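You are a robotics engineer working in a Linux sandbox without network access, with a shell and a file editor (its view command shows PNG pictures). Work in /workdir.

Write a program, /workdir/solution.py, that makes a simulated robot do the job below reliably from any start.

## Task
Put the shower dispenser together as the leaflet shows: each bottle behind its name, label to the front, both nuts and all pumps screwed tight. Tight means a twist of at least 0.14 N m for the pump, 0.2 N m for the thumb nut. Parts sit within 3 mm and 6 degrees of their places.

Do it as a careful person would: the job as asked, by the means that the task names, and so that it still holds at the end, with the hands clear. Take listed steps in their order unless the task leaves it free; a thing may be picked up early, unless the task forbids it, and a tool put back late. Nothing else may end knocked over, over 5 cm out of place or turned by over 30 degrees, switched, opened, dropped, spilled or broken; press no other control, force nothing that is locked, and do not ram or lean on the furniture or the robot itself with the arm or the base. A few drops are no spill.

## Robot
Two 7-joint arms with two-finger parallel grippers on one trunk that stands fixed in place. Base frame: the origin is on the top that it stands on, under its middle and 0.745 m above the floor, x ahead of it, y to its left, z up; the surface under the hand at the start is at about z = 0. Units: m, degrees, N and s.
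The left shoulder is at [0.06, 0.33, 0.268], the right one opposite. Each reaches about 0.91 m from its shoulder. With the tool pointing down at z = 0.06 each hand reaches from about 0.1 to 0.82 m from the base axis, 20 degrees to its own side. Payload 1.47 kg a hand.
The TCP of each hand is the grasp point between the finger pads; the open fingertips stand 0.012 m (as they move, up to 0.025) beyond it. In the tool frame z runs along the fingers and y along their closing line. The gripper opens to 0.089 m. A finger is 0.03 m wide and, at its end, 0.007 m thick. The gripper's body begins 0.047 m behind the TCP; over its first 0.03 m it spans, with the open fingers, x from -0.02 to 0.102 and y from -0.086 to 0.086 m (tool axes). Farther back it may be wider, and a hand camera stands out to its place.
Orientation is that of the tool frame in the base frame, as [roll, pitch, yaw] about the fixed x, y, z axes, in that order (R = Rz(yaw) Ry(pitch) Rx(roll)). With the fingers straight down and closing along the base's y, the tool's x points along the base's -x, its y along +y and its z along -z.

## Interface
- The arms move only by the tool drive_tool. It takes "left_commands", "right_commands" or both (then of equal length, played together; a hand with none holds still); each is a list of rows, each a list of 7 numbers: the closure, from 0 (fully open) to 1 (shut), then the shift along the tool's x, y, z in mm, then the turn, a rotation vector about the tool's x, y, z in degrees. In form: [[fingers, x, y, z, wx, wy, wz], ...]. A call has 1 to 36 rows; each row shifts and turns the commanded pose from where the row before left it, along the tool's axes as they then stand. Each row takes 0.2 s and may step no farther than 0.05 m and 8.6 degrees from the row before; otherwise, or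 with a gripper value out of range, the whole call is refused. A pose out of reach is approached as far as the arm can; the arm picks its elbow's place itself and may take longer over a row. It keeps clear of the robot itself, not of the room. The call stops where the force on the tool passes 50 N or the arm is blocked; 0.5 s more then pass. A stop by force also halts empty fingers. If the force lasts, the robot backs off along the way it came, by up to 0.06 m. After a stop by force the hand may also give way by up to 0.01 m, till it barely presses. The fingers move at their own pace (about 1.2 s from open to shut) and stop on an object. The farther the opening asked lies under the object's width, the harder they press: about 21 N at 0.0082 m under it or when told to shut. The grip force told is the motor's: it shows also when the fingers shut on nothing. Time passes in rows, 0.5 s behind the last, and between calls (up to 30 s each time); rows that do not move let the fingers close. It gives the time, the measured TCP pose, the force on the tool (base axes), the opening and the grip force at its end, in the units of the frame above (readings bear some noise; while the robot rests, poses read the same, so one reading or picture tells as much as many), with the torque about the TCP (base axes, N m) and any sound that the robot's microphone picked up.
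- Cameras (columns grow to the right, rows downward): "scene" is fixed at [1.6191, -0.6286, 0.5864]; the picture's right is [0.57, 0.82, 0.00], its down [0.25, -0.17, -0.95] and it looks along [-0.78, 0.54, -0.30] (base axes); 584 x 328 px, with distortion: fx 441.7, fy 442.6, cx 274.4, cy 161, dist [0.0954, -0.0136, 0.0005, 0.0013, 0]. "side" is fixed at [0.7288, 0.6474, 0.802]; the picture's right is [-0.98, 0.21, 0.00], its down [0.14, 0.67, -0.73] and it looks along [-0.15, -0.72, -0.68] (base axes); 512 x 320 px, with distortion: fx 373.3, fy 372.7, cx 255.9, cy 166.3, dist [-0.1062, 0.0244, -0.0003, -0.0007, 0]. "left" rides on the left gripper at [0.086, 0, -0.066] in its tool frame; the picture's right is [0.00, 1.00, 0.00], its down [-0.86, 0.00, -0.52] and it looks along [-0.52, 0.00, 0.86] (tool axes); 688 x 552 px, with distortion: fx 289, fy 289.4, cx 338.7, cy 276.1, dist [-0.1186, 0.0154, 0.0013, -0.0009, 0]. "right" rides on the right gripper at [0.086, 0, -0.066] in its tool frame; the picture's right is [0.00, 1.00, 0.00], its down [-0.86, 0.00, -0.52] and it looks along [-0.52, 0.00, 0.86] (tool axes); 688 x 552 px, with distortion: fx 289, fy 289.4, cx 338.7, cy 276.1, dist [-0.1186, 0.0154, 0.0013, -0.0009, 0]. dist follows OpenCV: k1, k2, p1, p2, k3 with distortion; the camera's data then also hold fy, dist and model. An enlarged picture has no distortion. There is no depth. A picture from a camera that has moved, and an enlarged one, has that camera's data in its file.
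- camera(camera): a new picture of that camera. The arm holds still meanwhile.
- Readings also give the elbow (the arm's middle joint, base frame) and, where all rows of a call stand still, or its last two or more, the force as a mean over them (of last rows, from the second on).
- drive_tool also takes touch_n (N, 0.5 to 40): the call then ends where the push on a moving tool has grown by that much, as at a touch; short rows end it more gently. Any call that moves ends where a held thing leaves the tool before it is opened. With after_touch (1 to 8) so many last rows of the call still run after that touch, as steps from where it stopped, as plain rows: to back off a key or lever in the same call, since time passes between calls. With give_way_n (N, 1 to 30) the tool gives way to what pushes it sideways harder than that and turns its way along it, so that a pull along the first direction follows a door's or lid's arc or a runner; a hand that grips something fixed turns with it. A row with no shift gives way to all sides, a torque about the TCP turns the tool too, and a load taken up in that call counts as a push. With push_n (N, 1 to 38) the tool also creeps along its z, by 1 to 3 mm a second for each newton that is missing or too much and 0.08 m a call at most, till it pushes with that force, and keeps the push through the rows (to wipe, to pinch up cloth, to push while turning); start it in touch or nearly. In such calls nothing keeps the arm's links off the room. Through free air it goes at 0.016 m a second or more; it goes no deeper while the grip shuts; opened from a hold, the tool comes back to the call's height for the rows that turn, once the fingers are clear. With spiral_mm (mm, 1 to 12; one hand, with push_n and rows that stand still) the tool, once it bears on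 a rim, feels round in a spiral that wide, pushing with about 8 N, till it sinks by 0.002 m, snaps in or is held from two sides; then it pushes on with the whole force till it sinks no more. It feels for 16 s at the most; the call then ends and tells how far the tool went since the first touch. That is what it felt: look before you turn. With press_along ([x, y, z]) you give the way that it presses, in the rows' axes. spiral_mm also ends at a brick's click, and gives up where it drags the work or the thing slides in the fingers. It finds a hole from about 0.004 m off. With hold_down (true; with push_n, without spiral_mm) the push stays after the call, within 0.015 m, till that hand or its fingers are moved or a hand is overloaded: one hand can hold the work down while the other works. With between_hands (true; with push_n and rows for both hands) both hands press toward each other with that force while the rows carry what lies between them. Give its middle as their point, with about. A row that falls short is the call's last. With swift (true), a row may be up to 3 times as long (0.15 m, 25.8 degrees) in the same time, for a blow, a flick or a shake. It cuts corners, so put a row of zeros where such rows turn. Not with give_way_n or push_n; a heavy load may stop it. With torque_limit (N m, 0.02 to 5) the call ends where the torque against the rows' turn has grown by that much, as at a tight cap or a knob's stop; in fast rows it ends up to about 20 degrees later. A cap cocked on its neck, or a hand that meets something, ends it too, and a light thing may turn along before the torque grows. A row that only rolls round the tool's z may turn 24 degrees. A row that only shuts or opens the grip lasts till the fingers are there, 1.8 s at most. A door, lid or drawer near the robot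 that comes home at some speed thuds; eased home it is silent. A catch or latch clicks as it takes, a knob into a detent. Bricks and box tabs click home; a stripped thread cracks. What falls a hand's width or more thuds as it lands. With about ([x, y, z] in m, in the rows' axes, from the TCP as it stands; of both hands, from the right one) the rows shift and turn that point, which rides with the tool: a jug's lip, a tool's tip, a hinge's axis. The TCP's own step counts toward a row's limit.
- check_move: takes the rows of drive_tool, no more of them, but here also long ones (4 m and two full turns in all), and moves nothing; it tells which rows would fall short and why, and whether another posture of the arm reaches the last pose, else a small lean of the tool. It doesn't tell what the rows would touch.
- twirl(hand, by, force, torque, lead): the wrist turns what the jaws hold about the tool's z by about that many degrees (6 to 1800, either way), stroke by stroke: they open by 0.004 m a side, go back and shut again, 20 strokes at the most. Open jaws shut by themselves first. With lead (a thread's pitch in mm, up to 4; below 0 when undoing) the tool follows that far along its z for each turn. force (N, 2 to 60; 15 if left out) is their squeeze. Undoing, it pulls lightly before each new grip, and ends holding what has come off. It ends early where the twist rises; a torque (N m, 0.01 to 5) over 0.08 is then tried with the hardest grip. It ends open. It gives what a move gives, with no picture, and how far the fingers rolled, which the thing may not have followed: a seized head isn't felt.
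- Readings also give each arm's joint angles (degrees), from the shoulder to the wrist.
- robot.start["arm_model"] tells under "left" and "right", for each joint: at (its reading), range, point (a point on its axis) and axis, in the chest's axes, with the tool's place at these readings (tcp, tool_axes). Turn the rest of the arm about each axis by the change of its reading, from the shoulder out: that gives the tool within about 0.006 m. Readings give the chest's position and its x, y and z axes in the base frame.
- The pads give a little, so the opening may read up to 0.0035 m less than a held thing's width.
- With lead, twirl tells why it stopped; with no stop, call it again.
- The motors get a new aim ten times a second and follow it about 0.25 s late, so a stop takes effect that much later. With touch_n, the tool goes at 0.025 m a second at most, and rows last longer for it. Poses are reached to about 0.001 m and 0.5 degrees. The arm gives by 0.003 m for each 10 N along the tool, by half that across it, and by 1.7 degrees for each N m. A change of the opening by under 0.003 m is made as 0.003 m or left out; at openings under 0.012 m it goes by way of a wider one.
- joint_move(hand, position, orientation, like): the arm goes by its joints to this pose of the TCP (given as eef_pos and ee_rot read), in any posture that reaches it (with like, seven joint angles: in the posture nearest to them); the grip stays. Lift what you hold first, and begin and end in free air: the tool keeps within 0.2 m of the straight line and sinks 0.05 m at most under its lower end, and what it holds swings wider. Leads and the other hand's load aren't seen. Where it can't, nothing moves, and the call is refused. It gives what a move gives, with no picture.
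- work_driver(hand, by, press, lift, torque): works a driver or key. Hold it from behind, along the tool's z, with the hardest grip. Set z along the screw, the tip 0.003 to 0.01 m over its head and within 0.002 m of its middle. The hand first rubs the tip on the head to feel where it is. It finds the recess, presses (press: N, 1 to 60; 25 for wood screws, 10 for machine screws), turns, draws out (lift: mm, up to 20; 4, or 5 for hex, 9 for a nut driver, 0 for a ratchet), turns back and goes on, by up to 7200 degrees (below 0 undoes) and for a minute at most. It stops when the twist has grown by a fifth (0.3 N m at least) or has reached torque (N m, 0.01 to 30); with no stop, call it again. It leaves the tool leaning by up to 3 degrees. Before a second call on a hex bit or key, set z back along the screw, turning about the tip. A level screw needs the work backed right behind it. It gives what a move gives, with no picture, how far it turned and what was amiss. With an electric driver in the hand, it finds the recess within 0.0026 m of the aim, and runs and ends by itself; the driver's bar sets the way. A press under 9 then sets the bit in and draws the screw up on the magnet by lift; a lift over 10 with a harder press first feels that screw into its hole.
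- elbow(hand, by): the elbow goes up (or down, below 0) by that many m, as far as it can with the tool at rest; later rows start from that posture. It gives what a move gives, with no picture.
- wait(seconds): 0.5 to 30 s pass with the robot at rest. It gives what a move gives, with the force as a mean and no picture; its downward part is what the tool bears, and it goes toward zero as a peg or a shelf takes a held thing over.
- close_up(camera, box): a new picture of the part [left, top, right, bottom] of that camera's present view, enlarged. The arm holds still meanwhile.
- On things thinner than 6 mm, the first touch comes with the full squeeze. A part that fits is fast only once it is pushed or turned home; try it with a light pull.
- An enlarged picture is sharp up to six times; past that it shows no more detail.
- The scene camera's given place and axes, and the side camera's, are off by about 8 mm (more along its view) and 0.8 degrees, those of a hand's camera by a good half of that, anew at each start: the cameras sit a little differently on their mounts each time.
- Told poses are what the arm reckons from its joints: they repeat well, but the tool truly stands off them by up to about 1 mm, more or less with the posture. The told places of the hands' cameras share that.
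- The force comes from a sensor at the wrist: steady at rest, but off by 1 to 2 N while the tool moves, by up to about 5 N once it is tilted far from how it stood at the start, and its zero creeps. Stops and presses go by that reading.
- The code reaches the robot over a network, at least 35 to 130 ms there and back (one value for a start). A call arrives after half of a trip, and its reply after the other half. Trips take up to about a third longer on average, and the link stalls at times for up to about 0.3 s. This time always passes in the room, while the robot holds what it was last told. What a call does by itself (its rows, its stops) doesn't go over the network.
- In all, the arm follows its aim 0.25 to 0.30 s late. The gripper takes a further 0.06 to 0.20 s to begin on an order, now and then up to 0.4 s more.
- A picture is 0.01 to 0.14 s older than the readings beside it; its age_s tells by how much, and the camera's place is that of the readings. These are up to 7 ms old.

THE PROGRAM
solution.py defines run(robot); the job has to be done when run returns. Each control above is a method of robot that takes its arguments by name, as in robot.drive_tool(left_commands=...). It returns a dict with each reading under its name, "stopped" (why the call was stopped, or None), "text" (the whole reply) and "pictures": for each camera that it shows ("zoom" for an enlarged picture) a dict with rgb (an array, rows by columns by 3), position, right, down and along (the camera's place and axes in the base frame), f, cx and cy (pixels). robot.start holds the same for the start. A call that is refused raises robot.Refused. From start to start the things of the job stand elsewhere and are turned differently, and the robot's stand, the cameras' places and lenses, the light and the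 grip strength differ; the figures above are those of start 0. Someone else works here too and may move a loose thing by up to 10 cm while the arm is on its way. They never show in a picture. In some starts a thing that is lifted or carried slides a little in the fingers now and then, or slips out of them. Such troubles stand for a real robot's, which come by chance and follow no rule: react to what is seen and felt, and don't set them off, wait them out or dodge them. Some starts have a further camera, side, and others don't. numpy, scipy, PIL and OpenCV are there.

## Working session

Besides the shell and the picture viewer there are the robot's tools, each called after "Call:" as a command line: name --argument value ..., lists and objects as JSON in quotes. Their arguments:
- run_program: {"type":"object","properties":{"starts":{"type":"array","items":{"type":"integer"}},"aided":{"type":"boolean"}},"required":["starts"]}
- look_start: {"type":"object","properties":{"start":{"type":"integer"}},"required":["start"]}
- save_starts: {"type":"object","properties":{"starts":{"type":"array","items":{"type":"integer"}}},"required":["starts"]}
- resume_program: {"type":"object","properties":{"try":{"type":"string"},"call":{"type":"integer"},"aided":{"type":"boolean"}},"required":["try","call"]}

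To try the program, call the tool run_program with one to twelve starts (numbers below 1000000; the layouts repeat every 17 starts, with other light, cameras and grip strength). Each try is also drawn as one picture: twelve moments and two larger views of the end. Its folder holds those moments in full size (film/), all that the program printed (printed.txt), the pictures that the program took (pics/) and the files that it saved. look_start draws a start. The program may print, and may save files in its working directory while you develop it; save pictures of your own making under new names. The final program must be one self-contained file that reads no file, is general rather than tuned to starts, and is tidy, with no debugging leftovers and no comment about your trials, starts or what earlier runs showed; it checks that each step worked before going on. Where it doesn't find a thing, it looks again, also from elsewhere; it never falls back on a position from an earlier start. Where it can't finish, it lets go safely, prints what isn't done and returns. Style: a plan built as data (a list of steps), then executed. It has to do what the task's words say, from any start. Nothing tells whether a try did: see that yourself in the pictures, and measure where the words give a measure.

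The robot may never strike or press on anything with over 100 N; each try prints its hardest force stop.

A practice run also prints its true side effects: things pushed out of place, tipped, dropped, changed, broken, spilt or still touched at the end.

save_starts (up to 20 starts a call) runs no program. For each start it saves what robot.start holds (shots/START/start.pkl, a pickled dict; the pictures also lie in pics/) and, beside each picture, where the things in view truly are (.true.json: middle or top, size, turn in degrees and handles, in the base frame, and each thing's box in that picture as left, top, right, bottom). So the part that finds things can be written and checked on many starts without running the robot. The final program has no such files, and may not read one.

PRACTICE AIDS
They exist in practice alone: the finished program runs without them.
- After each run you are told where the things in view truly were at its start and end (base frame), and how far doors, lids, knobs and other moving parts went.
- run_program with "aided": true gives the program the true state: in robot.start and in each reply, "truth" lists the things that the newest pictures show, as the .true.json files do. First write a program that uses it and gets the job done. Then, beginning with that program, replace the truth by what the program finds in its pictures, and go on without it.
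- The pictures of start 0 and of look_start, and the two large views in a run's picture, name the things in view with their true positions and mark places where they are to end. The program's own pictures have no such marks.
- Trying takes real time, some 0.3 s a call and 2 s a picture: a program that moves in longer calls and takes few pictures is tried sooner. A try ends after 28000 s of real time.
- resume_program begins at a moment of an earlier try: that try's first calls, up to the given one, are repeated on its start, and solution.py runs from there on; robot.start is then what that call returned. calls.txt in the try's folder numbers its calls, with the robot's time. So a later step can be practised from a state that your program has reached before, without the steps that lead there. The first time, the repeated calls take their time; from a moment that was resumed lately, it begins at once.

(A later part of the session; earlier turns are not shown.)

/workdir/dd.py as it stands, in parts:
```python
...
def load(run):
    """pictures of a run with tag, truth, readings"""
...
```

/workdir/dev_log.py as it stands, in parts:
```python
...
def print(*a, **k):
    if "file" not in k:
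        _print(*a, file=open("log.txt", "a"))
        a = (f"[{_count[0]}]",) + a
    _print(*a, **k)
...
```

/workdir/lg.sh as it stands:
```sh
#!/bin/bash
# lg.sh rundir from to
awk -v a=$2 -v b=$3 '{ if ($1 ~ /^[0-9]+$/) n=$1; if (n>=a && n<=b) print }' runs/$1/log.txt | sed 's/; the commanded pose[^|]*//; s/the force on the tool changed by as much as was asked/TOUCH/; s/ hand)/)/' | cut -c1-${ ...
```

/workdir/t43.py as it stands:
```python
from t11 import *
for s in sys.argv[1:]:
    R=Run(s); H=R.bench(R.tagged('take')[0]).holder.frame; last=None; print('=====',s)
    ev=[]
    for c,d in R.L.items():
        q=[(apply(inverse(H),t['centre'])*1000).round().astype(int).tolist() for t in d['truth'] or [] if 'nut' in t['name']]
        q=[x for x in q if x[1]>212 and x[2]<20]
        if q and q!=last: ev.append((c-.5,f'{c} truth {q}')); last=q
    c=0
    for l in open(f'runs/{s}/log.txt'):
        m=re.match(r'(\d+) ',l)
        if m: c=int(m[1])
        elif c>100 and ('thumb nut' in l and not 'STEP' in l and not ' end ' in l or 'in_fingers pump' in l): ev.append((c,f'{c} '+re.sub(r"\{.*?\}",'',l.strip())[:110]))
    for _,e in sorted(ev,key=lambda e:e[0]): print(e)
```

```bash
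cd /workdir && ./lg.sh 036_start19 186 200 230 | grep -v "camera\|close_up" | sed 's/M \[[^]]*\]//' | cut -c1-200; ./lg.sh 036_start19 74 79 200 | sed 's/M \[[^]]*\]//' ;./lg.sh 036_start23 81 84 200 | sed 's/M \[[^]]*\]//'; ./lg.sh 036_start4 80 84 200| sed 's/M \[[^]]*\]//'; ./lg.sh 035_start4 80 84 200| sed 's/M \[[^]]*\]//';  ./lg.sh 036_start32 160 166 200| sed 's/M \[[^]]*\]//'; cat fk.py | head -40
```

```text
186 333 l drive 10  [0.4845, 0.3345, 0.2672] [179.9, 20.1, -90.1] F [-0.3, -0.3, 0.0]  op 0.0328 21.0 j [17, -7, -22, -72] 
187 334 l drive 6  [0.4847, 0.335, 0.3602] [179.9, 20.1, -90.1] F [-0.5, -0.1, 0.1]  op 0.0328 20.7 j [23, -11, -21, -76] 
188 336 l joint 0  [0.5249, 0.4761, 0.3594] [180.0, 0.1, -109.9] F [-0.2, -0.1, -0.2]  op 0.0328 21.0 j [-14, -3, 0, -127] 
NOTE the left upper arm leant on something, up to 6 N
189 338 l joint 0  [0.5249, 0.4766, 0.3595] [-179.9, -57.0, -110.1] F [0.5, -0.6, 0.3]  op 0.0328 21.2 j [-56, 48, 16, -113] the left upper arm leant on something, up to 6 N
NOTE left hand out of reach, approached as far as the arm can: row 1 | the left upper arm leant on something, up to 4 N
190 339 l elbow 0 {'by': 0.2} [0.5251, 0.4757, 0.3601] [-179.8, -56.8, -110.2] F [0.4, -0.4, -0.1]  op 0.0328 21.3 j [-52, 38, 22, -117] left hand out of reach, approached as far as the arm can: row 1
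NOTE the left upper arm leant on something, up to 19 N
191 342 l drive 9  [0.5619, 0.4873, 0.1766] [-179.9, -56.8, -110.1] F [0.5, -0.3, 0.0]  op 0.0328 20.9 j [-50, 33, 14, -129] the left upper arm leant on something, up to 19 N
  # in_fingers pump 1 None {'pump 1': 0.17} [0.4, -0.2, -0.3, 0.1, 0.4, -0.3]
193 348 l drive 26 {'touch_n': 3.0} [0.5621, 0.4883, 0.0523] [179.3, -56.6, -109.0] F [0.3, -0.4, 0.1]  op 0.0328 20.9 j [-48, 30, 10, -135] 
194 353 l drive 24 {'touch_n': 4.0} [0.5405, 0.4255, 0.0533] [179.3, -56.6, -109.0] F [0.4, -0.1, -0.1]  op 0.0328 20.8 j [-50, 30, 14, -137] 
195 356 l drive 9  [0.5622, 0.4882, 0.0524] [179.3, -56.6, -109.0] F [0.2, -0.4, 0.0]  op 0.0328 20.7 j [-47, 28, 11, -136] 
196 357 l drive 4  [0.5621, 0.4876, 0.0834] [179.3, -56.6, -109.0] F [0.5, -0.4, -0.2]  op 0.0328 20.9 j [-48, 29, 12, -135] 
197 360 l drive 12  [0.5235, 0.4763, 0.36] [179.4, -56.6, -109.1] F [0.4, -0.3, -0.3]  op 0.0328 20.5 j [-52, 36, 23, -117] 
198 362 l joint 0  [0.4838, 0.3345, 0.3602] [-179.9, 0.2, -89.2] F [-0.1, -0.2, -0.1]  op 0.0328 21.3 j [-1, 0, 0, -90] 
199 363 l joint 0  [0.4845, 0.3345, 0.3595] [180.0, 20.3, -89.0] F [-0.4, 0.0, 0.1]  op 0.0328 21.0 j [2, 8, -19, -78] 
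200 365 l drive 5  [0.4843, 0.3345, 0.2775] [-179.8, 20.6, -89.2] F [-0.1, -0.1, 0.1]  op 0.0328 20.8 j [2, 8, -20, -74] 
74 camera right take<fit_part
  # recheck hand soap bottle 0.77 {'hand soap bottle': 0.77} [0.5, -0.4, 0.1, 0.0, -0.0, 0.9]
75 138 r drive 2  [0.6655, -0.2384, 0.2092] [179.9, 0.0, -136.1] F [-0.3, 0.1, 0.2]  op 0.0503 0.0 j [23, -19, 10, 139] 
76 142 r drive 16 {'touch_n': 5.0} [0.6655, -0.2388, 0.1391] [179.9, 0.1, -136.1] F [-0.2, 0.2, 0.5]  op 0.0503 0.2 j [23, -18, 12, 138] 
77 143 r drive 1  [0.6656, -0.2388, 0.1393] [179.9, 0.1, -136.1] F [-0.1, 0.2, 0.3]  op 0.0231 21.4 j [23, -18, 12, 138] 
78 145 r drive 4  [0.6657, -0.2395, 0.1693] [179.9, 0.1, -136.1] F [-0.2, 0.0, 0.2]  op 0.0 12.4 j [23, -19, 11, 138] stopped in row 4 (right): the held thing left the tool
stand the hand soap bottle behind its name: the right hand did not arrive (stopped in row 4 (right): the held thing left the tool
79 146 r drive 1  [0.6657, -0.2395, 0.1692] [179.9, 0.1, -136.1] F [-0.1, 0.6, 0.2]  op 0.0139 0.0 j [23, -19, 11, 138] 
81 163 r drive 2  [0.2862, -0.2802, 0.2106] [179.9, -0.1, -40.8] F [0.1, 0.3, 0.2]  op 0.0503 0.1 j [-16, 23, 19, 34] 
82 167 r drive 16 {'touch_n': 5.0} [0.2856, -0.2796, 0.1396] [179.9, -0.1, -40.8] F [0.1, 0.1, 0.1]  op 0.0503 0.1 j [-14, 29, 25, 33] 
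83 168 r drive 1  [0.2856, -0.2796, 0.1397] [179.9, -0.1, -40.8] F [0.1, 0.0, 0.1]  op 0.0232 23.9 j [-14, 29, 25, 33] 
84 170 r drive 4  [0.2853, -0.2798, 0.17] [179.9, -0.1, -40.8] F [-0.1, 0.3, -0.1]  op 0.0 11.8 j [-15, 26, 22, 34] stopped in row 4 (right): the held thing left the tool
stand the hand soap bottle behind its name: the right hand did not arrive (stopped in row 4 (right): the held thing left the tool
80 175 r drive 2  [0.6506, -0.3475, 0.2095] [-180.0, 0.1, 4.0] F [0.1, 0.1, 0.1]  op 0.0504 0.0 j [-3, 1, 0, -5] 
81 179 r drive 16 {'touch_n': 5.0} [0.6505, -0.3478, 0.1389] [180.0, 0.1, 4.5] F [-0.1, 0.1, 0.2]  op 0.0504 0.1 j [-3, 1, -1, -6] 
82 180 r drive 1  [0.6506, -0.3477, 0.139] [180.0, 0.1, 4.5] F [0.0, 0.4, 0.2]  op 0.0232 28.4 j [-3, 1, -1, -6] 
83 182 r drive 4  [0.6505, -0.3475, 0.1697] [180.0, 0.1, 4.5] F [0.1, 0.3, -0.6]  op 0.0232 28.1 j [-3, 1, -1, -6] 
NOTE heard: thud | stopped in row 18 (right): the held thing left the tool
84 186 r drive 27  [0.5489, -0.0576, 0.3042] [179.8, -0.1, 1.0] F [-0.1, 0.1, 0.5]  op 0.0 22.8 j [20, 12, -4, 30] heard: thud | stopped in row 18 (right): the held thing left the
stand the hand soap bottle behind its name: the right hand did not arrive (stopped in row 18 (right): the held thing left the tool
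80 143 r drive 4  [0.5132, 0.0406, 0.1828] [179.6, -0.1, 0.4] F [0.2, 0.0, -0.3]  op 0.0232 28.1 j [30, 12, -6, 43] 
81 146 r drive 13 {'touch_n': 3.0} [0.5137, 0.0401, 0.1515] [-180.0, 0.2, 0.3] F [0.6, 0.1, 0.9]  op 0.0232 28.1 j [30, 12, -6, 43] stopped in row 13 (right): TOUCH
82 147 r drive 1  [0.5136, 0.0401, 0.1514] [-180.0, 0.2, 0.3] F [0.1, 0.3, 0.2]  op 0.0364 0.1 j [30, 12, -6, 43] 
83 148 r drive 4  [0.5131, 0.0397, 0.2114] [-180.0, 0.2, 0.3] F [0.3, 0.1, -0.1]  op 0.0364 0.1 j [30, 12, -5, 42] 
84 camera right check<fit_part
  # follow_holder holder None {'holder': 0.93} [0.0, -0.2, 0.0, -0.0, -0.0, 0.0]
  # recheck hand soap bottle 0.74 {'hand soap bottle': 0.74} [1.5, -0.3, 1.4, 0.0, -0.0, -0.1]
  # STEP lay the locking bar over the necks
160 camera left look_from<look_at_front
161 273 l drive 6 {'swift': 1.0} [0.3799, 0.0361, 0.1979] [-179.8, 0.0, -64.3] F [0.0, -0.3, -0.4]  op 0.0888 0.1 j [32, 10, 1, -22] 
162 camera left look_from<look_at_front
163 275 l drive 6 {'swift': 1.0} [0.3795, 0.0365, 0.3197] [-179.8, 0.0, -64.3] F [-0.3, -0.5, 0.0]  op 0.0888 0.1 j [32, 10, 1, -23] 
164 276 l joint 0  [0.28, 0.3004, 0.4204] [179.8, -0.1, -7.8] F [0.0, -0.4, -0.1]  op 0.0888 0.0 j [8, 0, 0, 0] 
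165 279 r drive 2 {'swift': 1.0} [0.2996, -0.4204, 0.4] [180.0, -0.2, -20.5] F [0.4, 0.1, 0.6]  op 0.0888 0.1 j [-20, -1, 0, 0] 
set thumb nut 1 on its thread: joint_move was refused: it found no way there; nothing moved
166 joint_move REFUSED joint_move was refused: it found no way there; nothing moved
  # STEP set thumb nut 1 on its thread
import pickle,numpy as np
from scipy.spatial.transform import Rotation as Rot
from scipy.optimize import least_squares
M=pickle.load(open('/workdir/shots/1/start.pkl','rb'))['arm_model']
def fk(h,q):
    m=M[h]; T=np.eye(4)
    for p,a,d in zip(m['point'],m['axis'],np.array(q)-m['at']):
        R=Rot.from_rotvec(np.array(a)/np.linalg.norm(a)*np.radians(d)).as_matrix(); X=np.eye(4); X[:3,:3]=R; X[:3,3]=p-R@p; T=T@X
    E=np.eye(4); E[:3,:3]=np.array(m['tool_axes']).T; E[:3,3]=m['tcp']
    T=T@E; T[2,3]+=.268; return T
def ik(h,T,j3,q0):
    def f(x):
        q=np.r_[x[:2],j3,x[2:]]; F=fk(h,q); return np.r_[(F[:3,3]-T[:3,3])*1000,Rot.from_matrix(F[:3,:3].T@T[:3,:3]).as_rotvec(degrees=True)]
    x=least_squares(f,np.delete(q0,2)).x; return np.r_[x[:2],j3,x[2:]]
if __name__=='__main__':
  for q0 in ([0,12,0,91,0,78,0],[0,40,0,130,0,90,0],[0,40,0,70,0,30,0],[0,-20,0,60,0,80,0]):
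    q0=np.array(q0,float);T=fk('left',q0)
    for j3 in (25,45,70):
        q=ik('left',T,j3,q0); d=[fk('left',q0+(q-q0)*s)[:3,3]-T[:3,3] for s in np.linspace(0,1,11)]
        print(T[:3,3].round(2),j3,q.round(),(max(d,key=np.linalg.norm)*1000).round(1))
```

```bash
cd /workdir && python3 t43.py 036_start4 036_start32 | grep -v recheck.*nut.2 | tail -52; python3 - <<'E'
import pickle,numpy as np
s=pickle.load(open('shots/0/start.pkl','rb')); m=s['arm_model']['left']; print(m.keys() if isinstance(m,dict) else type(m)); print(m)
E
```

```text
===== 036_start4
199 # recheck thumb nut 1 0.93  [-0.1, 0.2, -0.0, -0.0, 0.0, 0.2]
215 STAGED thumb nut 1 -1 0.09 -0.003
217 truth [[91, 259, 8]]
223 # find thumb nut 1 False  None
235 # find thumb nut 1 True  ('at', [90.6, 260.5, 0.2, -0.0, 0.0, -8.5])
251 # find thumb nut 1 True  [-0.8, 0.6, 0.6, -0.0, -0.0, 41.6]
256 # recheck thumb nut 1 0.92  [-0.1, -1.6, 0.0, 0.0, -0.0, -0.9]
259 set thumb nut 1 on its thread: the fingers did not close on the thumb nut 1
264 truth [[92, 260, 8]]
270 # find thumb nut 1 False  None
282 # find thumb nut 1 True  ('at', [91.1, 261.9, 0.9, 0.0, 0.0, 32.4])
298 # find thumb nut 1 True  [-0.2, 0.4, 0.5, 0.0, -0.0, 0.3]
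312 # in_fingers pump 3 None  [0.3, 0.3, 0.0, 0.2, 0.3, 0.3]
321 truth [[96, 220, 8]]
321 # in_fingers pump 3 None  [0.1, 0.2, -0.1, -0.4, 0.3, -0.0]
358 # find thumb nut 1 True  ('at', [94.6, 221.3, 0.0, -0.0, 0.0, -6.2])
371 # find thumb nut 1 True  [-0.4, 0.3, 0.6, 0.0, -0.0, -69.4]
377 # recheck thumb nut 1 0.89  [0.4, 0.4, -0.0, -0.0, -0.0, 0.3]
382 set thumb nut 1 on its thread: the right hand did not arrive (stopped in row 16 (right hand): the held thing l
395 # find thumb nut 1 True  ('at', [111.2, 70.3, 0.0, -0.0, 0.0, -5.9])
408 # find thumb nut 1 True  [0.1, 0.2, 0.7, 0.0, -0.0, 88.3]
414 # recheck thumb nut 1 0.94  [-0.9, 0.3, -0.0, 0.0, -0.0, -0.7]
420 # in_fingers thumb nut 1 None  [-0.8, 0.5, -0.4, -0.3, -0.3, 0.0]
426 # recheck thumb nut 1 0.89  [-0.6, -0.1, -0.5, -0.0, -0.0, -0.0]
426 no staging for thumb nut 2
438 # in_fingers thumb nut 2 None  [-0.5, 0.4, 0.0, -0.4, -0.1, -0.0]
===== 036_start32
111 # recheck thumb nut 1 0.91  [-0.1, -0.2, -0.0, -0.0, -0.0, 0.7]
128 STAGED thumb nut 1 -1 0.08 0.006
130 truth [[80, 269, 8]]
136 # find thumb nut 1 True  ('at', [39.4, 188.9, 0.0, 0.0, 0.0, -42.4])
148 # find thumb nut 1 True  [0.2, 0.3, 0.5, -0.0, -0.0, -0.3]
156 # find thumb nut 2 False  None
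165 set thumb nut 1 on its thread: joint_move was refused: it found no way there; nothing moved
170 # recheck thumb nut 1 0.91  [-0.4, -0.1, -0.0, 0.0, -0.0, -0.9]
176 # in_fingers thumb nut 1 None  [-0.4, 0.2, -0.1, -0.0, -0.2, 0.0]
181 # recheck thumb nut 1 0.93  [0.2, -0.6, -0.0, 0.0, -0.0, 0.0]
190 # find thumb nut 2 False  None
209 # find thumb nut 2 False  None
218 set thumb nut 2 on its thread: joint_move was refused: it found no way there; nothing moved
228 # find thumb nut 2 False  None
237 set thumb nut 2 on its thread: joint_move was refused: it found no way there; nothing moved
247 # find thumb nut 2 False  None
256 set thumb nut 2 on its thread: joint_move was refused: it found no way there; nothing moved
257 Not done: set thumb nut 2 on its thread; clear the hands
dict_keys(['at', 'range', 'point', 'axis', 'slides', 'tcp', 'tool_axes'])
{'at': [61.75, -32.13, -24.63, 125.18, -12.85, 84.73, -138.16], 'range': [[-175.0, 175.0], [-116.0, 118.0], [-175.0, 175.0], [-3.0, 181.0], [-175.0, 175.0], [-95.0, 178.0], [-175.0, 175.0]], 'point': [[0.06, 0.33, 0.0], [0.06, 0.33, 0.0], [-0.0137, 0.4673, 0.2482], [0.0247, 0.442, 0.2735], [0.2958, 0.2231, 0.317], [0.2958, 0.2231, 0.317], [0.3524, 0.1726, 0.2199]], 'axis': [[0.0, 0.0, -1.0], [0.8809, 0.4732, 0.0], [0.2517, -0.4685, -0.8469], [0.6338, 0.7411, -0.2216], [-0.7428, 0.6631, 0.0928], [0.6659, 0.746, -0.0001], [0.0008, -0.0006, 1.0]], 'slides': [False, False, False, False, False, False, False], 'tcp': [0.3523, 0.1726, 0.0701], 'tool_axes': [[-1.0, -0.0016, 0.0008], [-0.0016, 1.0, 0.0006], [-0.0008, 0.0006, -1.0]]}
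```

```bash
cd /workdir && cp -r src src_v7 && ls && wc -l src/* && cat build.sh
```

```text
ba0.py
build.sh
c004.npy
dd.py
dev_drop.py
dev_exp1.py
dev_exp2.py
dev_exp3.py
dev_log.py
dev_noscrew.py
dev_rack.py
dev_stage.py
dev_truth_bench.py
e10.py
e11.py
e12.py
e13.py
e14.py
e15.py
e16.py
e2.py
e3.py
e5.py
e6.py
e7.py
e8.py
e9.py
ed1.py
falls.py
fk.py
lg.sh
lib0.py
lib1.py
m1.py
m2.py
m3.py
mock.py
mont.py
off.py
pics
runs
shots
solution.py
src
src_v1
src_v2
src_v3
src_v4
src_v5
src_v6
src_v7
st1.py
start0
t1.py
t10.py
t11.py
t12.py
t13.py
t14.py
t15.py
t16.py
t17.py
t18.py
t19.py
t2.py
t20.py
t21.py
t22.py
t23.py
t24.py
t25.py
t26.py
t3.py
t30.py
t31.py
t32.py
t33.py
t34.py
t35.py
t36.py
t37.py
t38.py
t39.py
t4.py
t40.py
t41.py
t42.py
t43.py
t44.py
t45.py
t46.py
t5.py
t6.py
t7.py
t8.py
t9.py
truth_tab.py
v
vh.py
  131 src/a_base.py
  196 src/b_arm.py
   92 src/c_space.py
  356 src/d_sight.py
  387 src/e_bench.py
  475 src/f_hands.py
  287 src/g_job.py
 1924 total
#!/bin/bash
cd /workdir; cat src/[a-g]_*.py "$@" > solution.py; python3 -c "import ast;ast.parse(open('solution.py').read())"; python3 -m pyflakes solution.py 2>/dev/null; wc -l solution.py
```

```bash
cd /workdir && cat src/a_base.py src/b_arm.py
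```

```text
"""Assemble the shower dispenser: three bottles, the locking bar, two thumb nuts, three pumps.

Poses are 4x4 matrices in the base frame. A part's frame has its origin under the middle of its
foot, z up and x toward its front (name plates, label, nozzle). Lengths in m, angles in degrees.
"""
from contextlib import suppress
from dataclasses import dataclass, replace
from functools import cache
from itertools import cycle, islice, permutations, product

import cv2
import numpy as np
from scipy.spatial import ConvexHull
from scipy.spatial.transform import Rotation

# ---------------------------------------------------------------- dimensions of the kit

BOARD_TOP = 0.009
BASE_HALF, BASE_TOP = (0.045, 0.140), 0.012
POCKET_YS, POCKET_HALF, POCKET_TOP = (-0.07, 0.0, 0.07), 0.031, 0.037
POST_YS, POST_RADIUS, POST_TOP, STUD_TOP = (-0.122, 0.122), 0.007, 0.117, 0.136
BOTTLE_HALF, BOTTLE_SHOULDER, BOTTLE_TOP = 0.025, 0.105, 0.131
NECK_RADIUS, MOUTH_RADIUS = 0.012, 0.0095
BAR_HALF, BAR_THICK, BAR_REST = (0.022, 0.137), 0.006, 0.012
NUT_RADIUS, NUT_HEIGHT = 0.0123, 0.016
COLLAR_RADIUS, COLLAR_HEIGHT, HEAD_RADIUS, PUMP_TOP = 0.016, 0.016, 0.0113, 0.040
NOZZLE_REACH, TUBE_RADIUS, TUBE_LENGTH = 0.032, 0.003, 0.100
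RACK_HALF, RACK_ENDS, RACK_SHELF, RACK_TOP = 0.021, (-0.114, 0.124), 0.036, 0.112
COLLAR_SEAT = 0.1192


@dataclass(frozen=True)
class Thread:
    """Its pitch, the turn from its start until it is tight, the twist to feel, and the last pull after that."""
    pitch: float
    travel: float
    twist: float
    last_pull: int

    @property
    def depth(self):
        return self.pitch * self.travel / 360


THREADS = {"nut": Thread(0.001, 2160, 0.22, 75), "pump": Thread(0.003, 714, 0.17, 9)}

# ---------------------------------------------------------------- the robot

FULL_OPENING = 0.0888
SHOULDER = {"left": np.array([0.06, 0.33, 0.268]), "right": np.array([0.06, -0.33, 0.268])}
UPPER_ARM, FOREARM, WRIST_OFFSET, HAND_LENGTH = 0.298, 0.351, 0.076, 0.247
CAMERA = np.array([0.086, 0.0, -0.066])
WRIST_RANGE = 150
UP = np.array([0.0, 0.0, 1.0])
DOWN = np.diag([1.0, -1.0, -1.0, 1.0])


class Setback(Exception):
    """A step did not work out this time; it may be tried again."""


def wrap(angle):
    return (angle + 180) % 360 - 180


def norm(vector):
    return float(np.linalg.norm(vector))


def pose(position=(0, 0, 0), turn=(0, 0, 0)):
    """Pose from a position and a rotation vector."""
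    out = np.eye(4)
    out[:3, :3] = cv2.Rodrigues(np.radians(np.array(turn, float)))[0]
    out[:3, 3] = position
    return out


def upright(position, yaw):
    return pose(position, (0, 0, yaw))


def raised(frame, height):
    return pose(UP * height) @ frame


def inverse(frame):
    return np.linalg.inv(frame)


def apply(frame, points):
    return np.asarray(points, float) @ frame[:3, :3].T + frame[:3, 3]


def turn_of(frame):
    return Rotation.from_matrix(frame[:3, :3]).as_rotvec(degrees=True)


def heading(frame):
    """Turn about the vertical that is left when the tilt is taken out."""
    return float(np.degrees(np.arctan2(frame[1, 0] - frame[0, 1], frame[0, 0] + frame[1, 1])))


def bearing(vector):
    return float(np.degrees(np.arctan2(vector[1], vector[0])))


def tilt(frame):
    return float(np.degrees(np.arccos(np.clip(frame[2, 2], -1, 1))))


def tool_pose(position, yaw, lean=(0, 0, 0)):
    """Fingers down, the camera toward yaw, then leant about the tool's own axes."""
    return upright(position, yaw) @ DOWN @ pose(turn=lean)


def tool_yaw(tool):
    return heading(tool @ DOWN)


def tool_lean(tool):
    return turn_of(inverse(tool_pose((0, 0, 0), tool_yaw(tool))) @ tool)


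def leant(tool):
    return tilt(tool @ DOWN)


def fingertip_reach(opening):
    """How far the fingertips stand beyond the TCP; the linkage swings on an arc."""
    return -0.0308 + np.sqrt(0.055 ** 2 - ((opening - 0.018) / 2) ** 2)


# ---------------------------------------------------------------- moving

class Link:
    """The connection to the robot, with its latest readings."""

    def __init__(self, robot):
        self.robot = robot
        self.state = dict(robot.start)

    def act(self, control, **arguments):
        try:
            reply = getattr(self.robot, control)(**arguments)
        except self.robot.Refused as refusal:
            raise Setback(f"{control} was refused: {refusal}") from None
        self.state.update(reply)
        return reply


class Arm:
    def __init__(self, link, name):
        self.link, self.name = link, name
        self.side = 1 if name == "left" else -1
        self.closure = 0.0
        self.aim = self.tool
        self.lens = Lens()

    def read(self, key):
        return np.array(self.link.state[f"{self.name}_{key}"], float)

    @property
    def tool(self):
        turn = Rotation.from_euler("xyz", self.read("ee_rot"), degrees=True)
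        return pose(self.read("eef_pos"), turn.as_rotvec(degrees=True))

    @property
    def position(self):
        return self.read("eef_pos")

    @property
    def opening(self):
        return float(self.read("opening"))

    def azimuth(self, position):
        """The tool's yaw at which the last joint is in the middle of its range."""
        return bearing(position - SHOULDER[self.name])

    def wrist_turn(self, tool):
        return wrap(tool_yaw(tool) - self.azimuth(tool[:3, 3]))

    @property
    def yaw(self):
        """The aimed yaw, counted on past a half turn as the last joint counts it."""
        rough = self.azimuth(self.position) + self.side * self.read("joint angles")[6]
        return rough + wrap(tool_yaw(self.aim) - rough)

    def wrist(self, tool):
        """The way from the shoulder to the middle of the wrist."""
        axis = tool[:3, 2]
        flange = tool[:3, 3] - HAND_LENGTH * axis - SHOULDER[self.name]
        outward = flange * (1, 1, 0) - (flange[:2] @ axis[:2]) * axis
        return flange - WRIST_OFFSET * outward / norm(outward)

    def spare_reach(self, tool):
        wrist = self.wrist(tool)
        return min(UPPER_ARM + FOREARM - 0.009 - norm(wrist), norm(wrist[:2]) - 0.10 + min(wrist[2], 0))

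    def forearm_points(self, tool):
        """The outline of the elbow and the forearm, with the elbow as high as it goes."""
        wrist = self.wrist(tool)
        way = wrist / norm(wrist)
        above = (UP - way[2] * way) / np.sqrt(1 - way[2] ** 2)
        out = (UPPER_ARM ** 2 - FOREARM ** 2 + norm(wrist) ** 2) / (2 * norm(wrist))
        elbow = out * way + np.sqrt(max(0, UPPER_ARM ** 2 - out ** 2)) * above
        girth = np.linspace(0.085, 0.055, 8)[:, None, None] * np.vstack([np.eye(3), -np.eye(3)])
        return (SHOULDER[self.name] + np.linspace(elbow, wrist, 8)[:, None] + girth).reshape(-1, 3)

    def reaches(self, tool):
        return self.spare_reach(tool) > 0 and abs(self.wrist_turn(tool)) <= WRIST_RANGE

    def run(self, control, **arguments):
        """Call a control that leaves the aim where the tool is."""
        reply = self.link.act(control, **arguments)
        self.aim = self.tool
        return reply

    def drive(self, rows, **options):
        """Play rows of [shift in m, turn]; returns why they were stopped, or None."""
        for first in range(0, len(rows), 36):
            part = np.array(rows[first:first + 36], float)
            commands = [[self.closure, *(row[:3] * 1000).tolist(), *row[3:].tolist()] for row in part]
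            aim = self.aim
            stopped = self.run("drive_tool", **{f"{self.name}_commands": commands}, **options)["stopped"]
            if stopped:
                return stopped
            for row in part:
                aim = aim @ pose(row[:3], row[3:])
            # The readings scatter about the aim, so they correct it only in part.
            slip = inverse(self.aim) @ aim
            if norm(slip[:3, 3]) < 0.002 and norm(turn_of(slip)) < 1:
                self.aim = self.aim @ pose(0.7 * slip[:3, 3], 0.7 * turn_of(slip))
        return None

    def detour(self, first, last):
        """A waypoint that keeps a wide swing from passing close to the shoulder."""
        ends = [tool[:2, 3] - SHOULDER[self.name][:2] for tool in (first, last)]
        middle = (ends[0] + ends[1]) / 2
        radius = min(map(norm, ends))
        if norm(middle) > min(radius, 0.33) - 0.01:
            return []
        spot = np.r_[SHOULDER[self.name][:2] + middle * radius / norm(middle), first[2, 3]]
        turn = (self.wrist_turn(first) + self.wrist_turn(last)) / 2
        return [tool_pose(spot, self.azimuth(spot) + turn, (tool_lean(first) + tool_lean(last)) / 2)]

    def within_reach(self, tool):
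        """The pose, drawn in toward the shoulder as far as the arm needs."""
        inward = upright((0, 0, 0), self.azimuth(tool[:3, 3]))[:3, 0] * -0.01
        for _ in range(15):
            if self.spare_reach(tool) > 0.003 or norm(tool[:2, 3] - SHOULDER[self.name][:2]) < 0.4:
                break
            tool = pose(inward) @ tool
        return tool

    def sweep(self, targets, start, speed=0.1, spin=60, yaw=None):
        """Poses a row apart along straight legs; the wrist takes the way round that its range allows."""
        poses, here, yaw_here = [], start, self.yaw
        for target in targets:
            yaw_there = self.azimuth(target[:3, 3]) + self.wrist_turn(target) if yaw is None else yaw
            if abs(wrap(yaw_there - yaw_here)) < 20 and abs(self.wrist_turn(target)) > WRIST_RANGE:
                yaw_there = yaw_here + wrap(yaw_there - yaw_here)
            before = np.r_[here[:3, 3], yaw_here, tool_lean(here)]
            change = np.r_[target[:3, 3], yaw_there, tool_lean(target)] - before
            angle = abs(change[3]) + norm(change[4:])
            count = int(np.ceil(max(norm(change[:3]) / speed, angle / spin) / 0.2 - 1e-4))
            weights = np.r_[0.5, np.ones(count - 1), 0.5] if count > 1 else np.ones(count)
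            for share in np.cumsum(weights) / weights.sum():
                values = before + share * change
                poses.append(tool_pose(values[:3], values[3], values[4:]))
            here, yaw_here = target, yaw_there
        return poses

    def rows_through(self, targets, speed, spin, yaw=None):
        poses = [self.aim, *self.sweep(targets, self.aim, speed, spin, yaw)]
        steps = [inverse(here) @ there for here, there in zip(poses, poses[1:])]
        return [np.r_[step[:3, 3], turn_of(step)] for step in steps]

    def move(self, *targets, speed=0.2, yaw=None, brisk=False):
        """Move through free air and make sure of arriving."""
        rows = self.rows_through(targets, speed, 90 if brisk else 42, yaw)
        stopped = self.drive(rows + [np.zeros(6)] * (2 if brisk else 1), **({"swift": True} if brisk else {}))
        if not stopped and not self.stands_at(targets[-1]):
            stopped = self.drive([np.zeros(6)] * 2) or norm(self.read("contact_force")) > 8 and "it met something"
        if not stopped and not self.stands_at(targets[-1]):
            stopped = self.drive(self.rows_through(targets[-1:], 0.05, 20, yaw) + [np.zeros(6)] * 2)
        if stopped or not self.stands_at(targets[-1]):
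            raise Setback(f"the {self.name} hand did not arrive ({stopped or 'out of reach'})")

    def stands_at(self, target):
        miss = inverse(target) @ self.tool
        return norm(miss[:3, 3]) < 0.003 and norm(turn_of(miss)) < 2

    def approach(self, target, touch, speed=0.025):
        """Move slowly until something is touched; tells whether it was."""
        return self.drive(self.rows_through([target], speed, 20), touch_n=touch) is not None

    def look(self, at=None, zoom=1):
        """A picture of the hand's camera, enlarged round a point if asked."""
        view = View(self.link.act("camera", camera=self.name)["pictures"][self.name], self)
        if zoom == 1:
            return view
        size = np.array(view.rgb.shape[1::-1])
        half = size / zoom / 2
        middle = np.clip(view.pixels(at), half, size - half)
        box = [int(edge) for edge in (*(middle - half), *(middle + half))]
        return View(self.link.act("close_up", camera=self.name, box=box)["pictures"]["zoom"], self)

    def set_opening(self, opening):
        """Have the fingers go to this opening during the next move."""
        self.closure = float(np.clip(1 - opening / FULL_OPENING, 0, 1))

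    def grip(self, opening=0.0):
        self.set_opening(opening)
        self.drive([np.zeros(6)])

    def swing(self, tool):
        """Go by the joints, into the posture that has the elbow up over the line from the shoulder to the wrist."""
        like = [-self.side * bearing(self.wrist(tool)), 10, 0, 90, 0, 80, self.side * self.wrist_turn(tool)]
        self.run("joint_move", hand=self.name, position=tool[:3, 3].tolist(), like=[float(angle) for angle in like],
                 orientation=Rotation.from_matrix(tool[:3, :3]).as_euler("xyz", degrees=True).tolist())
        if leant(tool) > 25:
            with suppress(Setback):
                self.run("elbow", hand=self.name, by=0.2)

    @property
    def strayed(self):
        return abs(self.read("joint angles")[2]) > 25
```

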